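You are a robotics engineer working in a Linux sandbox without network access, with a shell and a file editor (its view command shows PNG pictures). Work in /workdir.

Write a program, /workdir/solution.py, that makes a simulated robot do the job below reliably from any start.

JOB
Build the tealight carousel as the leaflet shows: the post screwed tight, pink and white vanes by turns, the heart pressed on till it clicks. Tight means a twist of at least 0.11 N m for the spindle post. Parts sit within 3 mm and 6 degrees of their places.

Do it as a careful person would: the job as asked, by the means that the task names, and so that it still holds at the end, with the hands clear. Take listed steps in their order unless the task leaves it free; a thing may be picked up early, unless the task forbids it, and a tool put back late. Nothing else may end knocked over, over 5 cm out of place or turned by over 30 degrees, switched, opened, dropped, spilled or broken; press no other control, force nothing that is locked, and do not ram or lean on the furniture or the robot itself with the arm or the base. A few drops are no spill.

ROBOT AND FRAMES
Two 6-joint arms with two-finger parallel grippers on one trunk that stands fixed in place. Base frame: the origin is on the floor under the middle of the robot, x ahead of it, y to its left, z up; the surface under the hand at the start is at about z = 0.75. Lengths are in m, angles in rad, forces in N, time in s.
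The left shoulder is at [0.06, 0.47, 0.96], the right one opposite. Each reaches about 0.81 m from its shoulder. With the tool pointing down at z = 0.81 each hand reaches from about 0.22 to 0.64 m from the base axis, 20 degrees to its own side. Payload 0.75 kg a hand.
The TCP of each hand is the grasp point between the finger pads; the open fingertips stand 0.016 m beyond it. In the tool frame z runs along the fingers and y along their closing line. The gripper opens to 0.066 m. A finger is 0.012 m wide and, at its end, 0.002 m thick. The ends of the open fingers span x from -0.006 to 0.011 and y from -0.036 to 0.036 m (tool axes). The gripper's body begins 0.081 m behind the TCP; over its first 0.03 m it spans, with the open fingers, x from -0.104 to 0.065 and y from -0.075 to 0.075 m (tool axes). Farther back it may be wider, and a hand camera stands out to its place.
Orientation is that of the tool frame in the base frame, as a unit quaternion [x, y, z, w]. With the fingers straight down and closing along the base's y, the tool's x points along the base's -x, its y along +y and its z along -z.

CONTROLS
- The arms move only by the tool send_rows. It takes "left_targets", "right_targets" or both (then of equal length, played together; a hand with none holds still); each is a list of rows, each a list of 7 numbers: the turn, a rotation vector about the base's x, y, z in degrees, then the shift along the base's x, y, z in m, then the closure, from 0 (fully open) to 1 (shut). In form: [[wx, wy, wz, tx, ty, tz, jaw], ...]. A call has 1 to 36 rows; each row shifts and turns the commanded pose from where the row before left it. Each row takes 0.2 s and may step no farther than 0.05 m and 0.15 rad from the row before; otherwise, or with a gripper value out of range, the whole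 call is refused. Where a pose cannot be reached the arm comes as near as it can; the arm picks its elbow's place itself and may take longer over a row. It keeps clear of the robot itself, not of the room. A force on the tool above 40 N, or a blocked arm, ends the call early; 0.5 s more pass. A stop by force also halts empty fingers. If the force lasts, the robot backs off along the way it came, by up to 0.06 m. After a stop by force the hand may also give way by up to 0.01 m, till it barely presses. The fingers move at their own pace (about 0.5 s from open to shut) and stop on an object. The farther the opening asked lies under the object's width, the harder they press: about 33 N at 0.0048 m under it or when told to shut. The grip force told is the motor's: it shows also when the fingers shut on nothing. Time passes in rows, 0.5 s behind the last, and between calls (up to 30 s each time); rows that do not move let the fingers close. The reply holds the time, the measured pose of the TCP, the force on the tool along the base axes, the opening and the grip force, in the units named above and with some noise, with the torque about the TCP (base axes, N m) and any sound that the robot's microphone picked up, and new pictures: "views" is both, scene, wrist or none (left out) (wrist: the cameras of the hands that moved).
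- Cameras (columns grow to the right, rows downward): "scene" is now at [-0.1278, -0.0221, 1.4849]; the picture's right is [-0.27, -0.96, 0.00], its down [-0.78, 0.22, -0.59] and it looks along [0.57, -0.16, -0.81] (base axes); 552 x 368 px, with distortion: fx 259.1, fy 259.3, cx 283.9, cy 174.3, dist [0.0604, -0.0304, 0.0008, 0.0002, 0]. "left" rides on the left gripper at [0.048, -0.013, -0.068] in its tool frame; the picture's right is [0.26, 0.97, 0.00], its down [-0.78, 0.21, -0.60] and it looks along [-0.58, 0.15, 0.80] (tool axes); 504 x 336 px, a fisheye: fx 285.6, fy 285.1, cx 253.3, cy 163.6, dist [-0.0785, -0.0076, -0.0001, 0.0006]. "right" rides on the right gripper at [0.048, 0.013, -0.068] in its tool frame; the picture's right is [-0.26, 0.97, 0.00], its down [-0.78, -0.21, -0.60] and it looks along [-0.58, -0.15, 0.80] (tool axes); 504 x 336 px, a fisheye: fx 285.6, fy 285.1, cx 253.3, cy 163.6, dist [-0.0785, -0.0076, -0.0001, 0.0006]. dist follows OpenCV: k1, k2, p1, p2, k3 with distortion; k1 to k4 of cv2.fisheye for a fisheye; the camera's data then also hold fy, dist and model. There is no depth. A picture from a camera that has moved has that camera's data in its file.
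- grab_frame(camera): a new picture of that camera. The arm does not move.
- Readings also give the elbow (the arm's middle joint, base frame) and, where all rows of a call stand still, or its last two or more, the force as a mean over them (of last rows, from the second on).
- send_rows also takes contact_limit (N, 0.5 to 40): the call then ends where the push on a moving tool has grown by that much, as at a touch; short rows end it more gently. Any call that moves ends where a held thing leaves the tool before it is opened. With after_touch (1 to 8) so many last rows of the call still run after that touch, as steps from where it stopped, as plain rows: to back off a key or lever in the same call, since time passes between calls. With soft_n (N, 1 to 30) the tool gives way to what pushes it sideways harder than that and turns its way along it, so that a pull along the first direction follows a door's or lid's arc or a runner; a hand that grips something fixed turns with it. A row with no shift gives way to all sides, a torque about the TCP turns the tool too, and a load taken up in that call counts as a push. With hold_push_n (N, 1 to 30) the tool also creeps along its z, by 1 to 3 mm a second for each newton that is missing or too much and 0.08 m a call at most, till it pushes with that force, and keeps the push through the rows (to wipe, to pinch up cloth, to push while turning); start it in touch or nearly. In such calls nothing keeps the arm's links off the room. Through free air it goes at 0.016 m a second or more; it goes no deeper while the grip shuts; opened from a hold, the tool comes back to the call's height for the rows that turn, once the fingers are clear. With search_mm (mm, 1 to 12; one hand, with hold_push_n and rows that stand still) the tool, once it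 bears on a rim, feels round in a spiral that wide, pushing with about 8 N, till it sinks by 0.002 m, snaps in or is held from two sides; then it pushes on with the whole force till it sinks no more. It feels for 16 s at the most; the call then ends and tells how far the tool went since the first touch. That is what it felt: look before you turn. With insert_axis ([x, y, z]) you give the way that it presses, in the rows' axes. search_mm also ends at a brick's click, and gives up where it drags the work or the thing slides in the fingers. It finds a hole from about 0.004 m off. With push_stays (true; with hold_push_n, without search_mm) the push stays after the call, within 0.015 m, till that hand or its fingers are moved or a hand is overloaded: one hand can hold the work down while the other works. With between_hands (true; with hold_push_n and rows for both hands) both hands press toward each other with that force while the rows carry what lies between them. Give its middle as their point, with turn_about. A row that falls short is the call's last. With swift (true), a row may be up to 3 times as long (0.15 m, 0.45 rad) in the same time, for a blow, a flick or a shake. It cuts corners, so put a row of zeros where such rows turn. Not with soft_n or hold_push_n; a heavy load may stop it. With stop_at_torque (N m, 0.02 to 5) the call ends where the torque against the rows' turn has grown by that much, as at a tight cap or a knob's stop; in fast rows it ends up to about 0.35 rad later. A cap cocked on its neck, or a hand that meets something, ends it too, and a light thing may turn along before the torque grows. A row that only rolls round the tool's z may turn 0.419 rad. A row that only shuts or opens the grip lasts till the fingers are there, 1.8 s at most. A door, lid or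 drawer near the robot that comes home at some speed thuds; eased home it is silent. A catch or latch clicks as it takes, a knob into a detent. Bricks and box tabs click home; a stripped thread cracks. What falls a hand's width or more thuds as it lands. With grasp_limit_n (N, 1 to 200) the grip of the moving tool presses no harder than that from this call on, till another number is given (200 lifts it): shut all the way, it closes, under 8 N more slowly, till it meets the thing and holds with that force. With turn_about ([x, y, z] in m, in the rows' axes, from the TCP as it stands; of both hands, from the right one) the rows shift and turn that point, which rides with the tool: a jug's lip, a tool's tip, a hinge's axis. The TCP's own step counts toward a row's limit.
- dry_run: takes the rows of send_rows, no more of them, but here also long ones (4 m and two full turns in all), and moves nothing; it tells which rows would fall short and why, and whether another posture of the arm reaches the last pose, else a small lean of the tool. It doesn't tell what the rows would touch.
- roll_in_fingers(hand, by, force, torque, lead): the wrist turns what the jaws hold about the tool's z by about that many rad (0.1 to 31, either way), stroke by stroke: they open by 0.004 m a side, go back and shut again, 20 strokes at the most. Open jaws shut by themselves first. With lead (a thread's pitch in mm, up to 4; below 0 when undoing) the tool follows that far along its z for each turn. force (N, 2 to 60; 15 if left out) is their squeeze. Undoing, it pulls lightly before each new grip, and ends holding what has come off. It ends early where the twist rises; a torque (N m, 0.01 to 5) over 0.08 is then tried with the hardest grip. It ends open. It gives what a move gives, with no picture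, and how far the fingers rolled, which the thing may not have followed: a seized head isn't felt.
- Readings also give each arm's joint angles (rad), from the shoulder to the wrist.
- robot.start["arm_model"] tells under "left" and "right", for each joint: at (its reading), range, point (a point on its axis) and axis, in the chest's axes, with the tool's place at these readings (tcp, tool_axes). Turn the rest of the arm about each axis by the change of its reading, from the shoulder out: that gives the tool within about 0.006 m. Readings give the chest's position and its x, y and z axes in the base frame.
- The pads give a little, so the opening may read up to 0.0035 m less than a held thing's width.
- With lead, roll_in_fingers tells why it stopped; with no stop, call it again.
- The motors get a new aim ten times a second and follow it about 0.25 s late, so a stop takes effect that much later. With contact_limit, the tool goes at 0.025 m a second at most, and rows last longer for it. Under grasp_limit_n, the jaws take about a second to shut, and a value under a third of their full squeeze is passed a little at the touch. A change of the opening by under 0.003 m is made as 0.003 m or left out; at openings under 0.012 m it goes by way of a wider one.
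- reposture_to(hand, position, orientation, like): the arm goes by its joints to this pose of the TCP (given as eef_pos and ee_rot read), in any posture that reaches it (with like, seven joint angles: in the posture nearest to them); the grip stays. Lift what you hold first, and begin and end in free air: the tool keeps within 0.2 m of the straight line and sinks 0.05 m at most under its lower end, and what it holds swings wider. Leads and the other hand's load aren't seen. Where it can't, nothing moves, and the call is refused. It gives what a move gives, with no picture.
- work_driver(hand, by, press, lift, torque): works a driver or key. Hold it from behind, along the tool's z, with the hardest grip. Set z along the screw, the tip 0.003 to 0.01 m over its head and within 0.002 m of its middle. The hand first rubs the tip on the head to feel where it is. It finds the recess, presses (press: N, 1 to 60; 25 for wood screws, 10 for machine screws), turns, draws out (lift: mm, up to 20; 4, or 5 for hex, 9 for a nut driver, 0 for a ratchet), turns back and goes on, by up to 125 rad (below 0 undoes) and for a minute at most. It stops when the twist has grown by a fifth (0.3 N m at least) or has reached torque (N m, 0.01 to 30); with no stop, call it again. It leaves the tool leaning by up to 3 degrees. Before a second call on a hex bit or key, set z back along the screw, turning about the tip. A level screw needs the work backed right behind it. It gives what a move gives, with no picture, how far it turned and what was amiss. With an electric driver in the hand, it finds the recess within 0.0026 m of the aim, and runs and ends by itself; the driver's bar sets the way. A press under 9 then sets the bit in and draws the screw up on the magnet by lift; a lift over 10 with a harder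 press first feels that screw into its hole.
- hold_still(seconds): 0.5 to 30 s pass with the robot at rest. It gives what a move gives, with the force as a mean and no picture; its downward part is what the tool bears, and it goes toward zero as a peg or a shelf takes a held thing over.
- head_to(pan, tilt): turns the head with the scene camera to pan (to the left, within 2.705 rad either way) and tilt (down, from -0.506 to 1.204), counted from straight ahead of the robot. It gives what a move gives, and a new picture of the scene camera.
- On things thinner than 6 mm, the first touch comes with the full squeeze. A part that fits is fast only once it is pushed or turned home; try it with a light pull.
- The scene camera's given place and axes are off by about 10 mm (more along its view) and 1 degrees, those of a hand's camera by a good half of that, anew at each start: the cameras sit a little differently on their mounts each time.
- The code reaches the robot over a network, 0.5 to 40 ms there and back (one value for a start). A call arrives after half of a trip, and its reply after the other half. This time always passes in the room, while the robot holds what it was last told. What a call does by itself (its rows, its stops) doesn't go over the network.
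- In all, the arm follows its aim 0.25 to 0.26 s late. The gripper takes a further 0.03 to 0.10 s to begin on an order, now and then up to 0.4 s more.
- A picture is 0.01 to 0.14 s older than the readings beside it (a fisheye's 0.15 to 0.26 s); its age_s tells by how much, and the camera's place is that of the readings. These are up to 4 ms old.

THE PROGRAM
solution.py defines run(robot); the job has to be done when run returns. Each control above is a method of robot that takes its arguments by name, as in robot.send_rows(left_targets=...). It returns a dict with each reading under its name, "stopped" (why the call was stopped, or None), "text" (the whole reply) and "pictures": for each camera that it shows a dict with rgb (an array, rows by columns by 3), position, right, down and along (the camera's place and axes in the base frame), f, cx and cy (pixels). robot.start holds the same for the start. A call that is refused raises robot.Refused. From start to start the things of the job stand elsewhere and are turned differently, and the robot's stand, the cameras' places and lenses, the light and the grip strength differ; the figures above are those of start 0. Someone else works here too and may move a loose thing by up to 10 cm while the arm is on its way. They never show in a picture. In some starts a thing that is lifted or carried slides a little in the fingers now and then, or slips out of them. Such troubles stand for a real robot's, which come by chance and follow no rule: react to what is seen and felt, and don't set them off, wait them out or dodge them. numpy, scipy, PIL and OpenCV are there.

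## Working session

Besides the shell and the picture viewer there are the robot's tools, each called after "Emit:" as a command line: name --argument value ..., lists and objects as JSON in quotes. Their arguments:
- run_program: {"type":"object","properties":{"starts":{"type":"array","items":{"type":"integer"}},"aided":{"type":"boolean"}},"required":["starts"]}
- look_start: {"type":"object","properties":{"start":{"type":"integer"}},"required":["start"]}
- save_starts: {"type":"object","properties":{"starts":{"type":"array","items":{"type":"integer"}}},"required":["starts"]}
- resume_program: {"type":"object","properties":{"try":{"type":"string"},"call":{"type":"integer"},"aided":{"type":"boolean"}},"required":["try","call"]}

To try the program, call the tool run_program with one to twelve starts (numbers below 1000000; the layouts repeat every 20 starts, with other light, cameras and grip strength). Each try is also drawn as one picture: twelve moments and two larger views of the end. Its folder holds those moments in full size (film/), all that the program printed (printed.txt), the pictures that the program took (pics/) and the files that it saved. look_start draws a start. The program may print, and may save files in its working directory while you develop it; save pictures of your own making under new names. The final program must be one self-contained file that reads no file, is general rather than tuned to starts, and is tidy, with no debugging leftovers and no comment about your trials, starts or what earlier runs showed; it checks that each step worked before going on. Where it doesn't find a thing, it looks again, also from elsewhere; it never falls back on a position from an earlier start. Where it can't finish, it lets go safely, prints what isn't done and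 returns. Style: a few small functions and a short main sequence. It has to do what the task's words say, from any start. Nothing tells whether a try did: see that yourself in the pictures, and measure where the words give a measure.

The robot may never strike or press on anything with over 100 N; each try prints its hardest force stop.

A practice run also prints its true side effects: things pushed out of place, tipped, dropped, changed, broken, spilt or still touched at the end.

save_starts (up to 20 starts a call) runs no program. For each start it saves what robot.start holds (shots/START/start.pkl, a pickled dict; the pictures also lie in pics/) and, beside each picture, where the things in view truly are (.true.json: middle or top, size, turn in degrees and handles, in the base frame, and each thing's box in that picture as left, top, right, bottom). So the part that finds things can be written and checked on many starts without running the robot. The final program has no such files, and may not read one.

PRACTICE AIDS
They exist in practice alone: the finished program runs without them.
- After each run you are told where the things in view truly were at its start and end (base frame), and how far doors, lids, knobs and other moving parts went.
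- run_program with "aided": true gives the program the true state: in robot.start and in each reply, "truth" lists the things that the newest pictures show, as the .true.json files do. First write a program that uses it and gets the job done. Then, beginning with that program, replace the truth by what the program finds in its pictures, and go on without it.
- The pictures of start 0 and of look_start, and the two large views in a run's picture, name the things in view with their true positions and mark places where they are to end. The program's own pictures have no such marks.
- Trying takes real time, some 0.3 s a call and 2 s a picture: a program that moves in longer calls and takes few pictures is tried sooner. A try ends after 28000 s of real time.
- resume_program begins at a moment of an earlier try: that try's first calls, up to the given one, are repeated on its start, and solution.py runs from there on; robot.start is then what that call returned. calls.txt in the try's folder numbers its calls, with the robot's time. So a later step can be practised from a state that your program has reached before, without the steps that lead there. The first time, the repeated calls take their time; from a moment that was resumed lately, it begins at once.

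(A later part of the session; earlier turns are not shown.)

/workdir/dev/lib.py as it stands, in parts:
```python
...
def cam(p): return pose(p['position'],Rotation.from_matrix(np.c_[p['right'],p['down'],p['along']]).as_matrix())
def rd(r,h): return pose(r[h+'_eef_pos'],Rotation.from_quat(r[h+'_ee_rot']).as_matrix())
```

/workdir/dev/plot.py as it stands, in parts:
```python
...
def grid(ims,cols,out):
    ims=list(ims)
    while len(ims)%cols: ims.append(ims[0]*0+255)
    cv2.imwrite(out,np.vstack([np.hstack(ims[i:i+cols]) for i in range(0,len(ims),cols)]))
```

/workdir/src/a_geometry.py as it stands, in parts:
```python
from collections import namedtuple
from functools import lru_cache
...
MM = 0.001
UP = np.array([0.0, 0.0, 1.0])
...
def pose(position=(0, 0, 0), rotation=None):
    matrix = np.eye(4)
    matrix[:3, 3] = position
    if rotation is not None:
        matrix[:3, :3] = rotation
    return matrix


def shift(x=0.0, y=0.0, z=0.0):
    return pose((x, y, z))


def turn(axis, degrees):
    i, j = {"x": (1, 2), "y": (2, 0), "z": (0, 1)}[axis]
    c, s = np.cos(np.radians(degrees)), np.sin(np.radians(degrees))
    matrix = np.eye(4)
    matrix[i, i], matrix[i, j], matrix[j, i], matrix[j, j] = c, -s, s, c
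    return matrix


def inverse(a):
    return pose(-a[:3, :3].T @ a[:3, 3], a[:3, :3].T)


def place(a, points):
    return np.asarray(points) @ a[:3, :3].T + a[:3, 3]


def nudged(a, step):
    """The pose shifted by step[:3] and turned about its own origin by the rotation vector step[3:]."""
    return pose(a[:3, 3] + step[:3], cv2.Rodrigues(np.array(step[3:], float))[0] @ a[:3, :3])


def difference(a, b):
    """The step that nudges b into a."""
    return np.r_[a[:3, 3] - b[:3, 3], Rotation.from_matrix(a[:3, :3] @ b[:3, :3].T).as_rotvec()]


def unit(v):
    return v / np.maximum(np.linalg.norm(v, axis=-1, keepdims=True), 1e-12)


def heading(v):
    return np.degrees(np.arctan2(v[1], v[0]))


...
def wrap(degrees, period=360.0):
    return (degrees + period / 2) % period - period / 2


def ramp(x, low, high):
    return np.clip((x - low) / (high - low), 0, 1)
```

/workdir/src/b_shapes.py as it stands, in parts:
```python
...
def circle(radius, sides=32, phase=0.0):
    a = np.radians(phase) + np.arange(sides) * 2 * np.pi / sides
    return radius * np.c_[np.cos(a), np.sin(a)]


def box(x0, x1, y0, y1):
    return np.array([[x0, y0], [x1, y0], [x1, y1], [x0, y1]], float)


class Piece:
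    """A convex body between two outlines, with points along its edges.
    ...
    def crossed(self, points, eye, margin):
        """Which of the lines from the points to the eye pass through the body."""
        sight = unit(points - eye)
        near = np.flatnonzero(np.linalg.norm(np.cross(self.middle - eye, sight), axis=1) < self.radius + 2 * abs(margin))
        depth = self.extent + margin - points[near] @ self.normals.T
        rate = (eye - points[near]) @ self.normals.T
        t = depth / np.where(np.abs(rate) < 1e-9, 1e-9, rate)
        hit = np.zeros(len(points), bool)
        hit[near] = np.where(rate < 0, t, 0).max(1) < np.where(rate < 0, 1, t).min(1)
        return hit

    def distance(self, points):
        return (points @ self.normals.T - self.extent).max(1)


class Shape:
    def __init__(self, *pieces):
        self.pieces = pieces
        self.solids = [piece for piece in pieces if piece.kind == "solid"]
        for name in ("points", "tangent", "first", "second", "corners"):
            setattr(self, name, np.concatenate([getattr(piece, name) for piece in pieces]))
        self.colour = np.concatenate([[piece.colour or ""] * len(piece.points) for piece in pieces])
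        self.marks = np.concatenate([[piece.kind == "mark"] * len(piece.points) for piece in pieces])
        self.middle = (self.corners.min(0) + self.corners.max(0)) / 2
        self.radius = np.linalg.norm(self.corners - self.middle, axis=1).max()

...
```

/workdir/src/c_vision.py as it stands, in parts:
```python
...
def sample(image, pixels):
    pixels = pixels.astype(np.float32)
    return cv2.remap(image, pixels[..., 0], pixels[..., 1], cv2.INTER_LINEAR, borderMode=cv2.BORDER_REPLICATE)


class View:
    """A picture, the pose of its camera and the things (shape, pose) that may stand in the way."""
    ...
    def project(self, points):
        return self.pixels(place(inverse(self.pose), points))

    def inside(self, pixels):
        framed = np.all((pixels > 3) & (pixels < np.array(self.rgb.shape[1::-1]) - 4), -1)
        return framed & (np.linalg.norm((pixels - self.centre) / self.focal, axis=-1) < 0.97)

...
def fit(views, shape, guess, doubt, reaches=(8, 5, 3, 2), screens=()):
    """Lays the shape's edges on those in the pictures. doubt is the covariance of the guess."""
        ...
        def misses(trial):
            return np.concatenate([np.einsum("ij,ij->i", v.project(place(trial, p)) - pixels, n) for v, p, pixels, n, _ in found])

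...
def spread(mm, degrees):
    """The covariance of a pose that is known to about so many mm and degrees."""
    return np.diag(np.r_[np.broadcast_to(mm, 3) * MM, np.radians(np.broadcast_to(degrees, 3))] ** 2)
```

View /workdir/v/a.png

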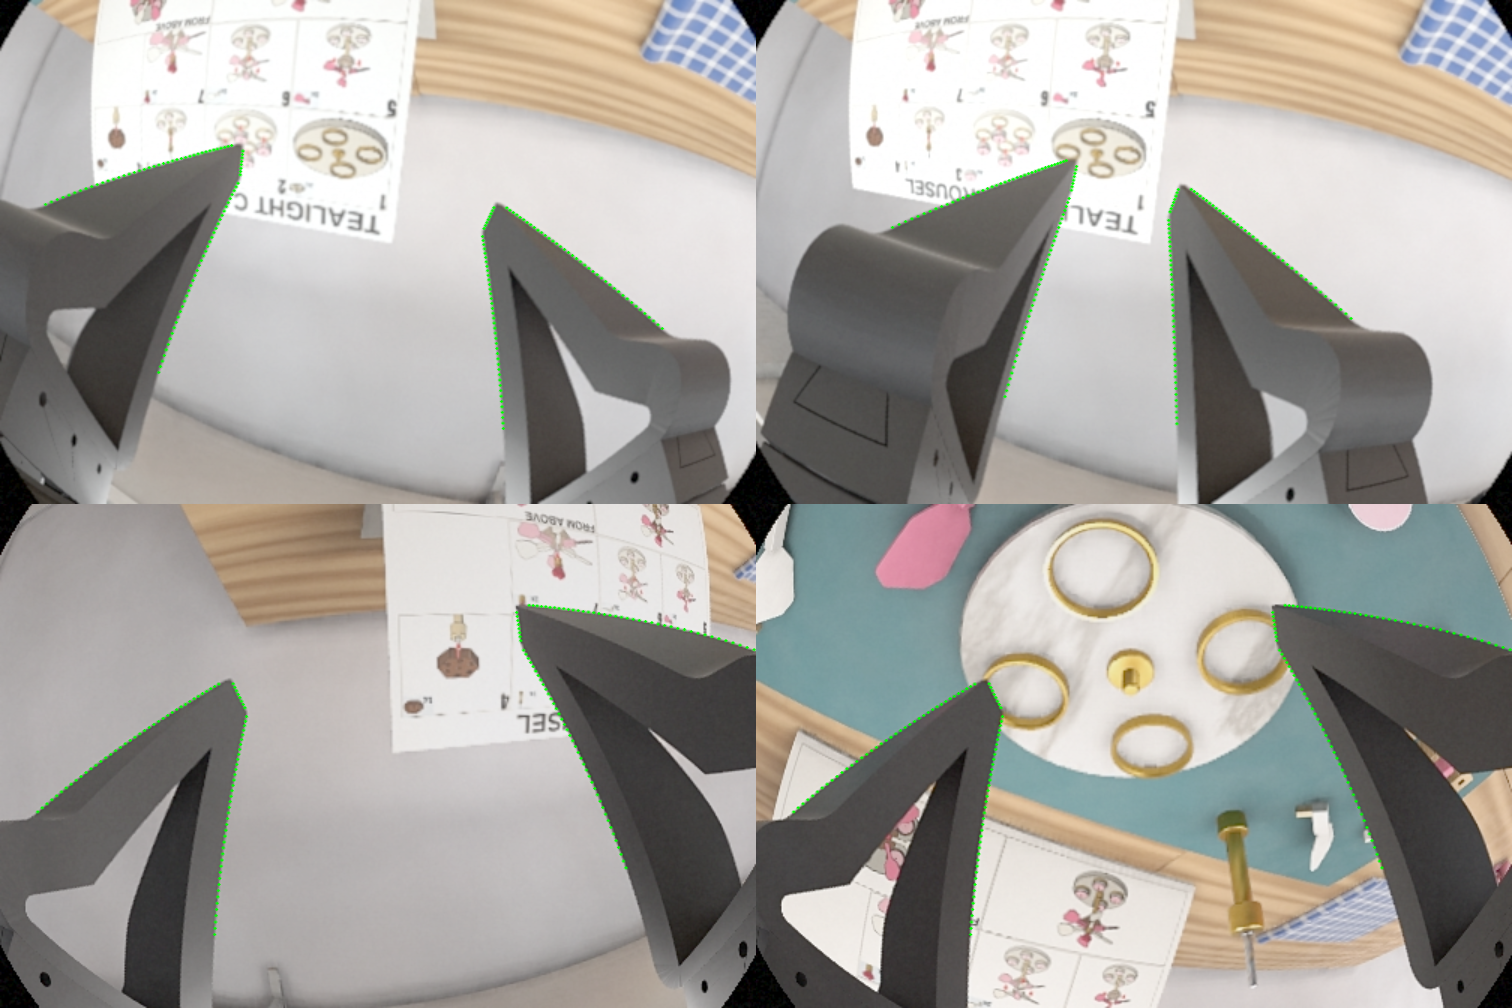

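```bash
cd /workdir; cat >> src/b_shapes.py <<'E'

    def distance(self, points):
        return np.min([piece.distance(points) for piece in self.pieces if piece.kind in ("solid", "wall")], 0)


def vane_shape(colour):
    half = np.array([(26, 4), (40.3, 17), (68, 20.8), (76, 12)])
    return Shape(Piece(box(-3.5, 3.5, -3.5, 3.5), -13, 0, "beige"), Piece(box(-4.2, 27.7, -4.8, 4.8), 0, 12.6, colour),
                 Piece(np.r_[half * [1, -1], half[::-1]], -0.9, 0.9, colour, shift(z=6.4 * MM) @ turn("x", 28)))


@lru_cache(None)
def hand_shape(gap_mm):
    """The gripper in its tool frame. Only the fingers' edges are looked for."""
    pieces = [Piece(box(-30, 28, -75, 75), -110, -72, spacing=6), Piece(box(-40, 38, -36, 36), -140, -76, spacing=6),
              Piece(box(36, 63, -26, 26), -102, -70, spacing=6), Piece(box(-111, -40, -23, 23), -145, -95, spacing=6),
              Piece(box(-32, 30, -36, 36), -230, -140, spacing=10)]
    for sign in (1, -1):
        def section(x0, x1, y0, y1):
            return box(x0, x1, *sorted((sign * (gap_mm / 2 + y0), sign * (gap_mm / 2 + y1))))

        pieces += [Piece(section(-21.3, 19.3, 5.3, 25.7), -40, 14.9, "dark", top=section(-1.55, 8.3, -0.15, 1.75)),
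                   Piece(section(-29, 33, 6, 32), -66, -39, spacing=4, top=section(-22, 24, 5, 29))]
    return Shape(*pieces)


RINGS = [turn("z", 45 + 90 * k) @ shift(54 * MM, 0, 16 * MM) for k in range(4)]
BLOCKS = [shift(-70 * MM, y * MM) for y in (-294, -232, -170, 170, 232, 294)]
SOCKETS = [turn("z", 60 * k) @ shift(21 * MM, 0, 18 * MM) for k in range(6)]
KIT = Shape(
    Piece(box(-190, 150, -380, 380), -0.02, 0, "teal", kind="wall", spacing=8),
    Piece(circle(84, 64), 0, 15, "grey", spacing=4), Piece(circle(83, 64), 15, 16, "grey", spacing=4),
    Piece(circle(11), 16, 20.3, "gold"), Piece(circle(4, 16), 20.3, 32.3, "gold"),
    *[Piece(circle(r), 0, 6.4, "gold", at, kind) for at in RINGS for r, kind in ((22.6, "wall"), (20, "bore"))],
    *[Piece(box(-w, w, -w, w), 0, 20, "beige", at, kind) for at in BLOCKS for w, kind in ((12.3, "solid"), (3.75, "mark"))])
TEALIGHT = Shape(Piece(circle(19, 48), 0, 16, "grey", spacing=2.5), Piece(circle(0.8, 4), 16, 23))
POST = Shape(Piece(circle(11.8), 0, 15.3, "gold"), Piece(circle(6.7), 15.3, 76.7, "gold"), Piece(circle(12.1), 76.7, 95.4, "gold"),
             Piece(circle(2.8, 16), 95.4, 137, "any"))
HUB = Shape(Piece(circle(33, 6, 30), 0, 18, "brown"), Piece(circle(3.5, 16), 0, 18, "brown", kind="mark"),
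            *[Piece(box(-3.82, 3.82, -3.82, 3.82), -18, 0, "brown", at, "mark") for at in SOCKETS])
HEART = Shape(Piece(circle(7.9, 24), 0, 18, "gold"),
              *[Piece(outline, -6.2, 6.2, "pink", turn("x", 90)) for outline in (
                  circle(7.3, 24) + [7.6, 35.1], circle(7.3, 24) + [-7.6, 35.1], [(0, 18.3), (12.3, 29.1), (0, 35.1), (-12.3, 29.1)])])
VANES = {colour: vane_shape(colour) for colour in ("pink", "white")}
E
cat > src/d_arm.py <<'E'


# ---------------------------------------------------------------- the arms

SHOULDERS = {"left": np.array([0.06, 0.47, 0.96]), "right": np.array([0.06, -0.47, 0.96])}
UPPER_ARM, FOREARM, HAND = 0.30594, 0.3, 0.1997
OPEN = 0.066
PAD = np.array([3.4, 0.0, 12.0]) * MM


def aim(azimuth, tilt, roll=0.0):
    """A tool that points down, swung by tilt towards azimuth."""
    return turn("z", azimuth) @ turn("y", 180 - tilt) @ turn("z", roll)


def forward(side, q):
    return (pose(SHOULDERS[side]) @ turn("z", q[0]) @ turn("y", q[1]) @ shift(z=UPPER_ARM) @ turn("y", q[2]) @ shift(z=FOREARM)
            @ turn("z", q[3]) @ turn("y", q[4]) @ turn("z", q[5]) @ shift(z=HAND))


def joints(side, tool):
    wrist = place(tool, [0, 0, -HAND]) - SHOULDERS[side]
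    elbow = np.arccos(np.clip((wrist @ wrist - UPPER_ARM ** 2 - FOREARM ** 2) / (2 * UPPER_ARM * FOREARM), -1, 1))
    lean = np.arctan2(np.hypot(*wrist[:2]), wrist[2]) - np.arctan2(FOREARM * np.sin(elbow), UPPER_ARM + FOREARM * np.cos(elbow))
    rest = turn("y", -np.degrees(lean + elbow)) @ turn("z", -heading(wrist)) @ tool
    twists = np.arctan2(rest[1, 2], rest[0, 2]), np.arctan2(rest[2, 1], -rest[2, 0])
    return np.r_[heading(wrist), np.degrees([lean, elbow, twists[0], np.arccos(min(rest[2, 2], 1)), twists[1]])]


def weight_on(q):
    """Roughly the torque (N m) with which the arm's own weight turns each joint."""
    s = np.sin(np.radians([q[1], q[1] + q[2], q[3], q[4]]))
    c = np.cos(np.radians([q[1], q[1] + q[2], q[3], q[4]]))
    elbow = 3.7 * s[1] + 0.8 * (s[1] * c[3] + c[1] * c[2] * s[3])
    return np.array([0, 6.1 * s[0] + elbow, elbow, -0.8 * s[1] * s[2] * s[3], 0.8 * (s[1] * c[2] * c[3] + c[1] * s[3]), 0])


class Calibration:
    """Where a tool and its camera truly are on the board, given the readings. Learned from every picture.

    The state holds the errors of the shoulder's place, the joints' zeros and their sag, of the camera's mount,
    and what is left over in the present posture.
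    """

    LEFT_OVER = np.diag(spread(0.3, 0.06))

    def __init__(self, side, board, mount):
        self.side, self.root, self.mount = side, inverse(board) @ pose(SHOULDERS[side]), mount
        self.state = np.zeros(30)
        self.doubt = np.diag(np.r_[np.diag(spread((12, 12, 4), (0.4, 0.4, 2))), np.square([0.1, 1.5, 1.5, 3, 3, 4]),
                                   np.square([0.01, 0.1, 0.15, 0.5, 0.5, 0.01]), np.diag(spread(7, 0.9)), self.LEFT_OVER])

    def tool(self, q, state=None):
        x = self.state if state is None else state
        arm = pose(-SHOULDERS[self.side]) @ forward(self.side, q + x[6:12] + x[12:18] * weight_on(q))
        return nudged(nudged(self.root, x[:6]) @ arm, x[24:])

    def lens(self, state=None):
        return nudged(self.mount, (self.state if state is None else state)[18:24])

    def joints(self, tool):
        x = self.state
        q = joints(self.side, pose(SHOULDERS[self.side]) @ inverse(nudged(self.root, x[:6])) @ nudged(tool, -x[24:])) - x[6:12]
        return q - x[12:18] * weight_on(q)

    def forget(self, degrees):
        kept = np.r_[np.ones(24), np.full(6, np.exp(-degrees / 40))]
        self.state, self.doubt = self.state * kept, self.doubt * np.outer(kept, kept)
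        self.doubt[24:, 24:] += self.LEFT_OVER * (1 - kept[-1] ** 2)

    def learn(self, view, shape, camera, reaches, at=np.eye(4)):
        """Corrects the state by a known shape; camera(state) is the camera's pose in that shape's frame."""
        view.pose = camera(self.state)
        slopes = np.array([difference(view.pose @ inverse(camera(self.state + 1e-5 * axis)), np.eye(4)) for axis in np.eye(30)]).T / 1e-5
        expected = slopes @ self.doubt @ slopes.T
        found = fit([view], shape, at, expected, reaches)
        if found.support > 0.3 and found.count > 40:
            gain = self.doubt @ slopes.T @ np.linalg.inv(expected)
            self.state = self.state + gain @ difference(found.pose, np.eye(4))
            self.doubt = self.doubt - gain @ (expected - found.doubt) @ gain.T
        view.pose = camera(self.state)
        return found


class Joints:
    """The joints trail their command by a sag and, either way, by a play. Both are learned from the readings."""

    def __init__(self):
        self.lag = np.c_[np.zeros(6), [0.37, 0.7, 0.55, 0.38, 0.2, 0.45]]
        self.doubt = np.array([np.diag([0.3, 0.003])] * 6)

    def sag(self, q):
        return self.lag[:, 0] - weight_on(q) * [0, 0.02, 0.2, 0.4, 0.4, 0]

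    def follow(self, q, command):
        middle = command - self.sag(q)
        return np.clip(q, middle - self.lag[:, 1], middle + self.lag[:, 1])

    def learn(self, ways, misses, travel, noise):
        for j, way in enumerate(ways):
            self.doubt[j] += np.diag([(0.004 * travel) ** 2 + 1e-4, 1e-6])
            if way:
                slope = np.array([1, way])
                gain = self.doubt[j] @ slope / (slope @ self.doubt[j] @ slope + noise[j] ** 2)
                self.lag[j] -= gain * misses[j]
                self.doubt[j] -= np.outer(gain, slope @ self.doubt[j])


class Arm:
    def __init__(self, robot, side, board):
        self.robot, self.side, self.jaw = robot, side, 0.0
        self.read(robot.start)
        self.command = self.reading
        self.calibration = Calibration(side, board, inverse(self.reading) @ camera_of(robot.start["pictures"][side]))
        self.joints = Joints()
        self.shoulder = self.calibration.root[:3, 3]

    def read(self, reply):
        self.reply, self.gap = reply, reply[self.side + "_finger_gap"]
        self.reading = pose(reply[self.side + "_eef_pos"], Rotation.from_quat(reply[self.side + "_ee_rot"]).as_matrix())
        self.q = joints(self.side, self.reading)

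    @property
    def tool(self):
        return self.calibration.tool(self.q)

    @property
    def shape(self):
        return hand_shape(round(self.gap / MM * 2) / 2)

    def send(self, commands, **options):
        """Plays commanded poses as rows. Returns whether all of them ran."""
        start, rows = self.q, []
        for command in commands:
            step = difference(command, self.command)
            count = int(max(np.linalg.norm(step[:3]) / 0.048, np.linalg.norm(step[3:]) / 0.145)) + 1
            rows += [[*np.degrees(step[3:] / count).round(6).tolist(), *(step[:3] / count).tolist(), self.jaw]] * count
            self.command = command
        for k in range(0, len(rows), 36):
            self.read(self.robot.send_rows(**{self.side + "_targets": rows[k:k + 36]}, **options))
            if self.reply["stopped"]:
                self.command = forward(self.side, self.q + self.joints.sag(self.q))
                break
        self.calibration.forget(np.linalg.norm(self.q - start))
        return not self.reply["stopped"]

    def swing(self, path):
        """Runs through joint angles, each joint led by its play, and rests in the middle of the play."""
        start, last, commands = self.q, self.q, []
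        for goal in path:
            stride = difference(forward(self.side, goal), forward(self.side, last))
            count = int(max(np.linalg.norm(stride[:3]) / 0.035, np.abs(goal - last).max() / 5.5)) + 1
            ways = np.sign(goal - last) * (np.abs(goal - last) > 0.1)
            commands += [q + self.joints.sag(q) + ways * self.joints.lag[:, 1] for q in np.linspace(last, goal, count + 1)[1:]]
            last = goal
        commands += [commands[-1]] * 2 + [last + self.joints.sag(last)]
        if self.send([forward(self.side, q) for q in commands]):
            self.joints.learn(ways, self.q - last, np.linalg.norm(last - start), [0.1, 0.15, 0.2, 0.4, 0.2, 0.4])
        return not self.reply["stopped"]

    def grip(self, gap, force=200):
        self.jaw = float(np.clip(1 - gap / OPEN, 0, 1))
        self.send([self.command] * 2, grasp_limit_n=force)
E
cat >> src/c_vision.py <<'E'


def camera_of(picture):
    return pose(picture["position"], Rotation.from_matrix(np.c_[picture["right"], picture["down"], picture["along"]]).as_matrix())
E
cat > dev/t12.py <<'E'
exec(open('/workdir/dev/lib.py').read())
ims=[]
for n in range(0,20,2):
    r=pickle.load(open(f'shots/{n}/start.pkl','rb')); p=r['pictures']['scene']
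    if n==0: print({k:v for k,v in p.items() if k!='rgb'})
    ims.append(cv2.resize(p['rgb'][70:290,100:460,::-1],None,fx=1.0,fy=1.0))
    for h in ('left','right'):
        p=r['pictures'][h]; M=inverse(rd(r,h))@cam(p); v=View(p,M)
        t=time.time(); f=fit([v],hand_shape(66),np.eye(4),spread(8,1.5),(30,20,12,8,5,3,2)); print(n,h,round(f.support,2),f.count,(difference(inverse(f.pose)@M,M)*1000).round(1),(np.sqrt(np.diag(f.doubt))*1000).round(2),round(time.time()-t,2))
grid(ims,4,'v/a.png')
E
rm -f v/*.png; python dev/t12.py
```

```text
{'position': array([-0.128, -0.022,  1.485]), 'right': array([-0.269, -0.963,  0.   ]), 'down': array([-0.777,  0.217, -0.59 ]), 'along': array([ 0.569, -0.159, -0.807]), 'f': 259.1, 'cx': 283.9, 'cy': 174.3, 'fy': 259.3, 'dist': array([ 0.06 , -0.03 ,  0.001,  0.   ,  0.   ]), 'model': 'radial', 'age_s': 0.046}
0 left 0.0 0 [0. 0. 0. 0. 0. 0.] [ 8.    8.    8.   26.18 26.18 26.18] 0.02
0 right 0.99 155 [ -6.6  -0.4  -2.2   0.6 -11.7   9. ] [0.08 0.07 0.2  3.51 3.21 2.19] 0.02
2 left 0.0 0 [0. 0. 0. 0. 0. 0.] [ 8.    8.    8.   26.18 26.18 26.18] 0.01
2 right 0.0 0 [0. 0. 0. 0. 0. 0.] [ 8.    8.    8.   26.18 26.18 26.18] 0.01
4 left 0.0 0 [0. 0. 0. 0. 0. 0.] [ 8.    8.    8.   26.18 26.18 26.18] 0.01
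4 right 0.7 156 [-11.8   3.2   1.6   8.3  -4.1   4.1] [0.07 0.18 0.69 4.34 3.48 7.36] 0.02
6 left 0.0 0 [0. 0. 0. 0. 0. 0.] [ 8.    8.    8.   26.18 26.18 26.18] 0.01
6 right 0.99 159 [-6.2  2.   9.3 -5.   4.  -0.4] [0.08 0.07 0.18 3.63 2.78 2.57] 0.02
8 left 0.97 160 [-2.1  3.   0.3 -4.8 13.8 -0.9] [0.08 0.08 0.2  3.77 3.   2.72] 0.02
8 right 0.0 0 [0. 0. 0. 0. 0. 0.] [ 8.    8.    8.   26.18 26.18 26.18] 0.01
10 left 0.98 160 [-5.1  1.3  4.5 -5.9 -2.8  8. ] [0.07 0.07 0.18 3.51 2.85 2.39] 0.02
10 right 0.96 161 [-2.  -2.1  2.   8.7  6.5  5.5] [0.08 0.08 0.19 3.8  2.96 2.79] 0.02
12 left 0.88 156 [-9.9 -0.7  3.8  6.1  5.6  6.2] [0.07 0.07 0.2  3.42 3.39 2.27] 0.02
12 right 0.99 162 [ 1.1 -2.4 -0.8  3.8  6.5 -0.6] [0.09 0.09 0.2  3.99 3.04 3.13] 0.02
14 left 0.99 160 [-1.2 -3.1 -1.  -9.4 -4.   1.8] [0.09 0.08 0.21 3.76 3.09 2.79] 0.02
14 right 0.97 162 [ 3.2  0.2 -3.   3.7 11.6 -2.8] [0.1  0.09 0.22 4.06 3.23 3.37] 0.02
16 left 0.98 158 [-4.1  3.4  1.3  0.2  4.8 -0.3] [0.08 0.08 0.19 3.63 3.14 2.54] 0.05
16 right 0.0 0 [0. 0. 0. 0. 0. 0.] [ 8.    8.    8.   26.18 26.18 26.18] 0.01
18 left 0.0 0 [0. 0. 0. 0. 0. 0.] [ 8.    8.    8.   26.18 26.18 26.18] 0.01
18 right 0.98 160 [-2.2 -2.1 -1.1 -3.1 -2.3  4.8] [0.08 0.08 0.2  3.77 3.05 2.66] 0.05
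```

View /workdir/v/a.png

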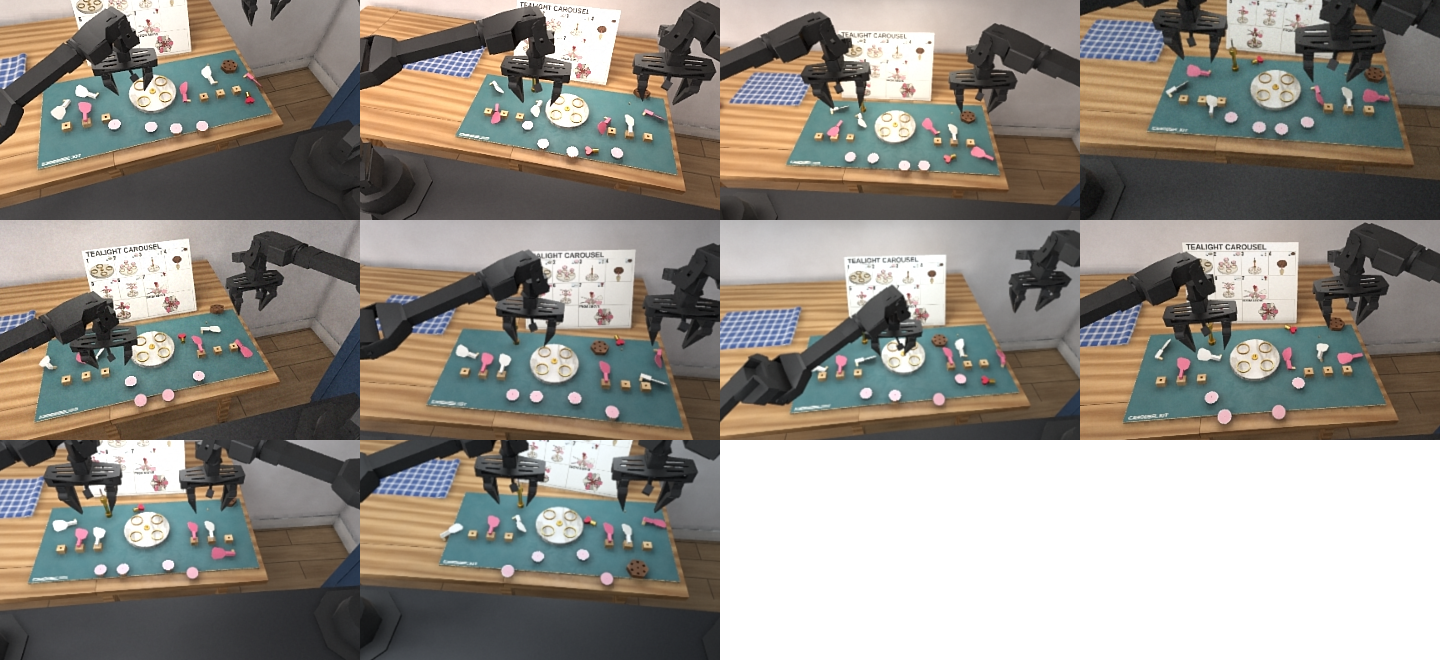

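```bash
cd /workdir; python - <<'E'
s=open('src/b_shapes.py').read()
s=s.replace('''        sight = unit(points - eye)
        near = np.flatnonzero(np.linalg.norm(np.cross(self.middle - eye, sight), axis=1) < self.radius + 2 * abs(margin))
''','''        aside = np.sum((self.middle - eye) ** 2) - (unit(points - eye) @ (self.middle - eye)) ** 2
        near = np.flatnonzero((aside < (self.radius + 2 * abs(margin)) ** 2) & (self.distance(eye) > 12 * MM))
''')
s=s.replace("return (points @ self.normals.T - self.extent).max(1)","return (points @ self.normals.T - self.extent).max(-1)")
s=s.replace('''
    def distance(self, points):
        return np.min([piece.distance(points) for piece in self.pieces if piece.kind in ("solid", "wall")], 0)
''','''

def clearance(a, a_pose, b, b_pose, enough):
    """The gap between two shapes, up to enough; below zero where they overlap."""
    to_b = inverse(b_pose) @ a_pose
    if np.linalg.norm(place(to_b, a.middle) - b.middle) > a.radius + b.radius + enough:
        return enough
    middles, radii = place(to_b, [p.middle for p in a.bodies]), np.array([p.radius for p in a.bodies])
    for other in b.bodies:
        for k in np.flatnonzero(other.distance(middles) - radii < enough):
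            own = a.bodies[k]
            enough = min(enough, other.distance(place(to_b, own.points)).min(), own.distance(place(inverse(to_b), other.points)).min())
    return enough
''')
s=s.replace('''        self.pieces = pieces
''','''        self.bodies = [piece for piece in pieces if piece.kind in ("solid", "wall")]
''')
s+='''ROOM = Shape(Piece(box(-190, 150, -380, 380), -30, 0, spacing=100), Piece(box(-400, 500, -600, 600), -200, -9, spacing=200),
             Piece(box(235, 400, -280, 280), -9, 275, spacing=30))
'''
open('src/b_shapes.py','w').write(s)
E
cat > src/e_cell.py <<'E'


# ---------------------------------------------------------------- the work cell (frame: the board's top under the plinth's middle)

class Trouble(Exception):
    """A step did not come off as planned."""


def strain(q):
    """How awkward a posture is; infinite where the arm cannot work in it."""
    if q[1] > 78 or q[2] < 27 or q[2] > 150 or abs(q[3]) > 125 or not 13 < q[4] < 120 or abs(q[5]) > 162:
        return np.inf
    return 3 * ramp(-q[2], -50, -27) ** 2 + 3 * ramp(-q[4], -30, -13) ** 2 + (q[3] / 90) ** 2 + (q[5] / 160) ** 4


def viewpoint(target, rotation, distance):
    """The tool pose from which the hand's camera sees the target just beyond the fingertips."""
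    return pose(target) @ rotation @ shift(*-(np.array([0.048, 0, -0.068]) + distance * unit(np.array([-0.42, 0, 0.9]))))


def find_board(view, guess, span, yaws):
    """The pose near guess that puts the teal board and the gap of its plinth where the picture has them."""
    grid = np.mgrid[-210:171:12, -400:401:12].reshape(2, -1).T
    rim = np.abs(np.linalg.norm(grid, axis=1) - 84) < 30
    teal = (np.abs(grid - [-20, 0]) < [170, 380]).all(1) & (np.linalg.norm(grid, axis=1) > 84)
    spots = np.c_[grid, 12.0 * (np.linalg.norm(grid, axis=1) < 84)] * MM
    weights = np.where(teal, 1.0, -1.0) * np.where(rim, 3, 1)
    steps = np.linspace(-span, span, 13)
    trials = [shift(x, y) @ guess @ turn("z", yaw) for x in steps for y in steps for yaw in yaws]
    pixels = view.project(np.array([place(trial, spots) for trial in trials]))
    return trials[np.argmax(((sample(view.maps["teal"], pixels) - 0.5) * view.inside(pixels)) @ weights)]


class Cell:
    """The two arms and what is known of the things on the board."""

    def __init__(self, robot):
        self.robot, self.parts = robot, []
        picture = robot.head_to(pan=0.0, tilt=0.9)["pictures"]["scene"]
        view = View(picture, camera_of(picture))
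        board = find_board(view, shift(0.5, 0, 0.759), 0.18, range(-20, 21, 10))
        for span, yaws in ((0.04, range(-6, 7, 3)), (0.012, (-1.5, 0, 1.5))):
            board = find_board(view, board, span, yaws)
        self.board = board
        self.arms = {side: Arm(robot, side, board) for side in SHOULDERS}

    def other(self, arm):
        return self.arms["left" if arm.side == "right" else "right"]

    def room_for(self, shape, at, enough, ignoring=()):
        things = [(ROOM, np.eye(4)), (KIT, np.eye(4))] + [(p.shape, p.pose) for p in self.parts if p not in ignoring and not p.held]
        for thing in things:
            enough = clearance(shape, at, *thing, enough)
        return enough

    def passable(self, arm, path, margin):
        """Whether the hand and its load keep clear of everything along these joint angles."""
        other = self.other(arm)
        for start, end in zip(path, path[1:]):
            for q in np.linspace(start, end, int(np.abs(end - start).max() / 3) + 2)[1:]:
                tool = arm.calibration.tool(q)
                loads = [(arm.shape, tool)] + [(p.shape, tool @ p.in_hand) for p in self.parts if p.held is arm]
                if any(self.room_for(*load, margin) < margin or clearance(*load, other.shape, other.tool, 0.03) < 0.03 for load in loads):
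                    return False
        return True

    def travel(self, arm, goal):
        """Takes the hand to a pose in free air: straight through the joint angles or by way of higher places."""
        start, end = arm.q, arm.calibration.joints(goal)

        def above(tool, height):
            inward = unit((arm.shoulder - tool[:3, 3]) * [1, 1, 0])
            options = [arm.calibration.joints(pose(height * UP + k * inward) @ tool) for k in (0, 0.02, 0.05, 0.1)]
            return next((q for q in options if q[2] > 25), options[-1])

        heights = sorted(itertools.product((0, 0.04, 0.09, 0.16), repeat=2), key=sum)
        for margin, (first, last) in itertools.product((0.015, 0.006), heights):
            path = [start] + [above(tool, h) for tool, h in ((arm.tool, first), (goal, last)) if h] + [end]
            if self.passable(arm, path, margin):
                if not arm.swing(path[1:]):
                    raise Trouble("the %s arm was stopped on its way" % arm.side)
                return
        raise Trouble("the %s arm finds no free way" % arm.side)

    def park(self, arm):
        sign = np.sign(arm.shoulder[1])
        self.travel(arm, pose(arm.shoulder * [1, 1, 0] + [0.3, -0.1 * sign, 0.25]) @ aim(-20 * sign, 0))

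    def look(self, *arms):
        """Takes a picture with each of these hands and tunes their calibration by it."""
        reply = self.robot.send_rows(views="wrist", **{arm.side + "_targets": [[0.0] * 6 + [arm.jaw]] for arm in arms})
        for arm in self.arms.values():
            arm.read(reply)
        return [self.register(arm, reply["pictures"][arm.side]) for arm in arms]

    def register(self, arm, picture):
        view, known = View(picture, np.eye(4)), arm.calibration
        if known.pictures < 6 and arm.gap > 0.06:
            known.learn(view, arm.shape, known.lens, (5, 3, 2) if known.pictures else (30, 20, 12, 8, 5, 3, 2))

        def camera(state):
            return known.tool(arm.q, state) @ known.lens(state)

        view.pose = camera(known.state)
        view.screens = [(a.shape, a.tool) for a in self.arms.values()] + [(p.shape, p.pose) for p in self.parts]
        guess = np.eye(4) if known.pictures else find_board(view, np.eye(4), 0.054, (-5, 0, 5))
        view.found = known.learn(view, KIT, camera, (16, 12, 8, 5, 3, 2) if known.pictures < 4 else (5, 3, 2), guess)
        view.screens = [(a.shape, a.tool) for a in self.arms.values()]
        known.pictures += view.found.support > 0.3
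        return view

    def survey(self):
        """Pictures of the whole board, beginning with the plinth from several sides."""
        views = []
        for arm in self.arms.values():
            self.park(self.other(arm))
            sign, towards = np.sign(arm.shoulder[1]), heading(-arm.shoulder)
            stations = [(0, 0, towards, 18, 0, 0.27), (0, 0, towards, 25, 60, 0.25), (0, 0, towards + 25 * sign, 20, -60, 0.25),
                        (-130, 100, towards / 2, -8, 0, 0.28), (-110, 290, 0, -10, 0, 0.28), (-20, 340, -50 * sign, -15, 0, 0.28),
                        (60, 300, 0, 0, 0, 0.28), (30, 170, towards, 0, 0, 0.28), (100, 90, towards, 18, 0, 0.3)]
            for x, y, azimuth, tilt, roll, distance in stations:
                options = [viewpoint([x * MM, sign * y * MM, 0], aim(azimuth, tilt + more, roll), distance) for more in (0, 6, 12, 20)]
                self.travel(arm, next(tool for tool in options if strain(arm.calibration.joints(tool)) < 3))
                views += self.look(arm)
        return views
E
sed -i 's/^from collections import namedtuple/import itertools\nfrom collections import namedtuple/' src/a_geometry.py
sed -i 's/        self.state = np.zeros(30)/        self.state, self.pictures = np.zeros(30), 0/' src/d_arm.py
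cat > dev/wrap.py <<'E'
exec(open('/workdir/dev/lib.py').read())
T0=time.time()
def log(*a): print(*a,file=open('log.txt','a'))
class Rec:
    """counts calls and keeps the replies"""
    def __init__(s,robot): s.r=robot; s.start=robot.start; s.Refused=robot.Refused; s.n=0; s.last=robot.start; s.truth={}
    def __getattr__(s,k):
        if k.startswith('__'): raise AttributeError(k)
        f=getattr(s.r,k)
        def g(*a,**kw):
            s.n+=1; r=f(*a,**kw)
            if 'time' in r: s.last=r
            if r.get('stopped'): log('  call',s.n,'STOPPED',r['stopped'])
            return r
        return g
E
cat > solution.py <<'E'
exec(open('/workdir/dev/wrap.py').read())
OUT=[];MOV=[]
_reg=Cell.register
def reg(self,arm,picture):
    v=_reg(self,arm,picture); x=arm.calibration.state
    log(arm.side,round(v.found.support,2),v.found.count,(difference(v.found.pose,np.eye(4))*1000).round(1),x[6:18].round(2),(x[24:]*1000).round(2))
    OUT.append(dict(side=arm.side,picture=picture,q=arm.q,pose=v.pose,tools={h:(a.gap,a.tool) for h,a in self.arms.items()},reply={k:w for k,w in arm.reply.items() if k!='pictures'}))
    return v
Cell.register=reg
_sw=Arm.swing
def sw(self,path):
    q0=self.q; r=_sw(self,path); c=joints(self.side,self.command)
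    MOV.append(dict(side=self.side,q0=q0,path=path,q=self.q,c=c)); log('  swing',len(path),path[-1].round(0),(self.q-path[-1]).round(2),(difference(self.reading,forward(self.side,path[-1]))[:3]*1000).round(1)); return r
Arm.swing=sw
def run(robot):
    robot=Rec(robot)
    try:
        cell=Cell(robot); log(cell.board[:3,3],heading(cell.board[:,0])); cell.survey()
    finally:
        pickle.dump((OUT,MOV,{h:(a.calibration.state,a.calibration.root) for h,a in cell.arms.items()}),open('survey.pkl','wb')); log('time',time.time()-T0,time.process_time())
E
python dev/t12.py | awk '{print $1,$2,$3}' | tr '\n' ';'
```

```text
{'position': array([-0.128, -0.022,;0 left 0.98;0 right 0.99;2 left 0.98;2 right 0.97;4 left 1.0;4 right 0.7;6 left 0.85;6 right 0.99;8 left 0.97;8 right 0.96;10 left 0.98;10 right 0.96;12 left 0.88;12 right 0.99;14 left 0.99;14 right 0.97;16 left 0.98;16 right 0.97;18 left 1.0;18 right 0.98;
```

Emit:
run_program --starts '[0]' --aided true

```text
start 0: the program ran to its end; ended at 85 s after 39 calls; force stops 0; side effects: none; picture: runs/009_start0/film.png
truly, at the start (base frame, m): pink tealight middle [0.386, 0.081, 0.77], turned -117.0 degrees; pink tealight middle [0.346, -0.031, 0.77], turned -105.0 degrees; pink tealight middle [0.318, -0.108, 0.77], turned -34.0 degrees; pink tealight middle [0.305, -0.192, 0.77], turned 0.0 degrees; rotor hub middle [0.543, -0.379, 0.768], turned -10.0 degrees; pink vane middle [0.459, -0.179, 0.77], turned -10.0 degrees; white vane middle [0.552, 0.16, 0.77], turned 55.0 degrees; pink vane middle [0.456, 0.167, 0.78], turned 0.0 degrees; white vane middle [0.515, -0.29, 0.77], turned 7.0 degrees; pink vane middle [0.449, -0.438, 0.766], turned -162.0 degrees; white vane middle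 [0.501, 0.248, 0.77], turned 149.0 degrees; spindle post middle [0.58, 0.085, 0.828], turned -90.0 degrees; heart finial middle [0.378, -0.389, 0.767], turned -99.0 degrees; carousel kit board middle [0.47, -0.065, 0.764], turned -90.0 degrees; carousel plinth middle [0.49, -0.065, 0.775], turned -90.0 degrees
truly, at the end (base frame, m): pink tealight middle [0.386, 0.081, 0.77], turned -117.0 degrees; pink tealight middle [0.346, -0.031, 0.77], turned -105.0 degrees; pink tealight middle [0.318, -0.108, 0.77], turned -34.0 degrees; pink tealight middle [0.305, -0.192, 0.77], turned 0.0 degrees; rotor hub middle [0.543, -0.379, 0.768], turned -10.0 degrees; pink vane middle [0.459, -0.179, 0.77], turned -10.0 degrees; white vane middle [0.552, 0.16, 0.77], turned 55.0 degrees; pink vane middle [0.456, 0.167, 0.78], turned 0.0 degrees; white vane middle [0.515, -0.29, 0.77], turned 7.0 degrees; pink vane middle [0.449, -0.438, 0.766], turned -162.0 degrees; white vane middle [0.501, 0.248, 0.77], turned 149.0 degrees; spindle post middle [0.58, 0.085, 0.828], turned -90.0 degrees; heart finial middle [0.378, -0.389, 0.767], turned -99.0 degrees; carousel plinth middle [0.49, -0.065, 0.775], turned -90.0 degrees; carousel kit board middle [0.47, -0.065, 0.764], turned -90.0 degrees; carousel leaflet middle [0.789, -0.062, 0.883], turned -93.0 degrees
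```

```bash
cd /workdir; cat runs/009_start0/log.txt | sed 's/  */ /g'
```

```text
[ 0.467 -0.075 0.759] 0.0
 swing 1 [18. 4. 97. 0. 79. -2.] [ 0. -0.18 -1.07 0.08 0.19 -0.05] [3.6 1.5 6.5]
 swing 1 [-53. 44. 62. -0. 56. -0.] [ 0.56 0.23 -0.83 -1.75 1.14 1.64] [0.3 0.2 1.7]
left 0.84 1090 [23.7 9.8 -0.6 0.2 3.5 5.6] [-0. -0.12 0.2 0.6 -0.22 -1.6 0. -0. 0.01 0. -0. 0. ] [-0.01 -0.01 -0.01 -0.01 -0.01 -0.01]
 swing 1 [-45. 48. 60. -4. 47. 70.] [-0.03 1.04 -2.77 -1.74 2.83 0.05] [-1.7 -5.9 3.3]
left 0.9 1369 [-0.5 -2.4 0.2 -0.4 -1.4 1.3] [-0. 0.07 -0.44 0.21 -0.1 -0.32 -0. 0.03 -0. 0.02 0.1 -0. ] [0.2 0.2 0.2 0.2 0.2 0.2]
 swing 1 [ -64. 58. 43. 17. 59. -102.] [-0.86 -1.67 3.61 2.79 -3.67 -2.05] [-3.3 -1.9 1.8]
left 0.82 1120 [-1.6 0.3 -1.7 -1.6 1.3 0.2] [-0. 0.3 0.28 0.34 -0.18 -0.03 0. -0.05 -0. -0.16 -0. 0. ] [-0.06 -0.06 -0.06 -0.06 -0.06 -0.06]
 swing 1 [-56. 45. 50. -4. 92. -30.] [ 0.66 0.52 -1.25 -1.88 0.54 0.7 ] [ 1.1 -3.1 2.3]
left 0.75 1474 [-0.2 1.1 0.1 2.2 0.6 -0.1] [-0. 0.71 0.41 0.16 -0.36 -0. 0. -0.13 0.03 -0.14 0.45 0. ] [-0.31 -0.31 -0.31 -0.31 -0.31 -0.31]
 swing 1 [-38. 22. 85. -6. 80. -37.] [ 0.19 -0.92 -0.34 -0.6 0.57 0.01] [-0.6 -0.6 8. ]
left 0.77 585 [ 0.4 0.4 -4.3 3.5 6.3 2.5] [ 0. 0.39 0.32 0.37 -0.76 0.62 -0. 0. -0.16 -0.22 -1. -0. ] [1.13 1.13 1.13 1.13 1.13 1.13]
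 swing 1 [-27. 38. 61. 6. 94. 22.] [ 0.22 1.77 -2.29 -0.96 2.05 0.94] [ 1.4 -2.7 -2.2]
left 0.06 495 [-8.5 5.2 -4. 0.7 9.7 -3.2] [ 0.02 -3.14 -2.91 3.02 0.97 3.52 -0. 1.18 -1.56 -4.58 -9.76 -0. ] [0.63 0.63 0.63 0.63 0.63 0.63]
 swing 1 [-30. 41. 52. -0. 86. -32.] [-0.17 -0.8 1.32 -0.09 -1.62 0.01] [-0.6 -1.7 0.2]
left 0.09 656 [ 5.3 -2. 3.1 9.3 6.4 10.9] [ 0.02 -3.12 -2.97 3.03 1.06 3.57 -0. 1.18 -1.57 -4.7 -9.74 -0. ] [0.15 0.15 0.15 0.15 0.15 0.15]
 swing 1 [-37. 54. 29. -0. 97. 16.] [ 0. 1.97 -3.27 -0.34 2.25 -0.03] [ 0.7 -2. -1.9]
left 0.01 635 [ -24.4 -79. -33.9 -115.6 -83.7 -23.8] [ 0.01 -2.38 -2.35 2.49 0.76 3. -0. 0.93 -1.29 -3.89 -7.91 -0. ] [0.03 0.03 0.03 0.03 0.03 0.03]
 swing 1 [-35. 46. 51. -6. 68. 18.] [ 0.12 -0.06 0.95 -0.63 -0.38 0.7 ] [-2.4 0.8 -4.6]
left 0.84 966 [ -2.9 2.5 -9.8 -15.6 -33.7 -18.7] [-0. 0.57 0.22 0.11 -0.3 0.77 0. -0.06 -0.07 -0.01 -0.23 0. ] [-0.19 -0.19 -0.19 -0.19 -0.19 -0.19]
 swing 1 [-16. 8. 92. 0. 80. 4.] [ 0.53 -1.02 0.65 -0.18 -0.72 0.65] [-0.6 2.7 2.6]
 swing 1 [44. 24. 95. -0. 43. 0.] [-0.07 0.25 0.5 0.39 -0.48 -0.27] [-1.4 -0.8 -4.3]
right 0.87 1156 [ 28.2 4.6 0.3 33.6 31.2 -98. ] [ 0. -0.54 0.84 -1.78 -0.19 -3.43 0. -0.01 0.03 0. -0. 0. ] [-0.03 -0.03 -0.03 -0.03 -0.03 -0.03]
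 swing 1 [49. 31. 90. -3. 35. 73.] [ 0.42 0.37 -0.03 -2.22 0.55 1.74] [-0.5 -2. -3.5]
right 0.79 1036 [-1.3 2.4 0.4 4.9 0.8 4.1] [ 0. -0.76 0.84 -1.04 0.17 -4.77 0. -0.02 0.03 0.02 0.05 0. ] [-0.37 -0.37 -0.37 -0.37 -0.37 -0.37]
 swing 1 [ 45. 32. 84. -11. 46. -23.] [-0.82 -0.27 0.44 2.14 -0.53 -2.24] [ 0.3 -2. -0.5]
right 0.83 1418 [-0.4 2.5 0.6 2.6 2.8 4.8] [ 0. -0.47 -0.93 -1.33 2.42 -5.08 0. -0.1 -0.09 -0.51 0.15 0. ] [-1.7 -1.7 -1.7 -1.7 -1.7 -1.7]
 swing 1 [46. 25. 82. 4. 80. 28.] [ 0.99 -0.23 -0.46 -0.7 0.39 1.23] [-2.7 3.5 3.7]
right 0.78 1334 [-4.2 3.8 0.4 6.2 7.2 7. ] [ 0. -1.62 0.52 -2.41 2.47 -4.03 0. -0.15 -0.08 -0.86 0.49 0. ] [-1.08 -1.08 -1.08 -1.08 -1.08 -1.08]
 swing 1 [19. 11. 99. 5. 79. 23.] [-0.2 -0.57 0.11 -0.33 -0.05 0.47] [ 0.3 -2.2 2.5]
right 0.24 311 [-2.1 3. 2.3 8. 2.3 5.1] [ 0. -1.56 0.46 -2.38 2.5 -4.06 0. -0.15 -0.09 -0.88 0.5 0. ] [-0.41 -0.41 -0.41 -0.41 -0.41 -0.41]
 swing 1 [ 11. 29. 75. -8. 87. -33.] [-0.71 0.36 0. 0.99 0.29 -0.87] [-1.2 -1.8 -2.7]
right 0.18 536 [ 5.7 2.9 -6.8 -20.4 -0.5 -4.6] [ 0. -1.51 0.41 -2.35 2.53 -4.09 0. -0.15 -0.09 -0.9 0.5 0. ] [-0.07 -0.07 -0.07 -0.07 -0.07 -0.07]
 swing 1 [13. 28. 78. 1. 73. 18.] [ 0.3 0.03 0.28 -0.38 -0.27 0.53] [-0.7 0.9 -1.7]
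right 0.54 292 [-10.7 -5. 10.3 32.6 4.8 27.7] [ 0. -5.98 5.07 -4.91 1.82 0.3 0. -0.02 -0.04 -1.74 -0.42 0. ] [2. 2. 2. 2. 2. 2.]
 swing 1 [ 22. 30. 75. 4. 74. -20.] [-0.18 0.38 -0.11 0.76 -0.43 -0.47] [ 1.5 1.8 -2.2]
right 0.7 468 [ 1.7 0.3 -4.9 -14.5 -4.2 -14.3] [ 0. -3.35 1.85 -3.67 1.94 -1.72 0. -0.03 -0.1 -1.1 0.15 0. ] [1.15 1.15 1.15 1.15 1.15 1.15]
 swing 1 [ 23. 28. 84. 10. 51. -21.] [-0.09 -0.18 0.55 0.74 -0.12 -1.09] [-2.5 0.2 -1.3]
right 0.31 566 [-5.3 3.2 4.5 11.3 16. 19.4] [-0. -7.46 4.57 -5.56 0.26 0.4 0. 0.59 0.15 -0.54 -3.68 0. ] [5.5 5.5 5.5 5.5 5.5 5.5]
time 92.74172854423523 5.544015719
```

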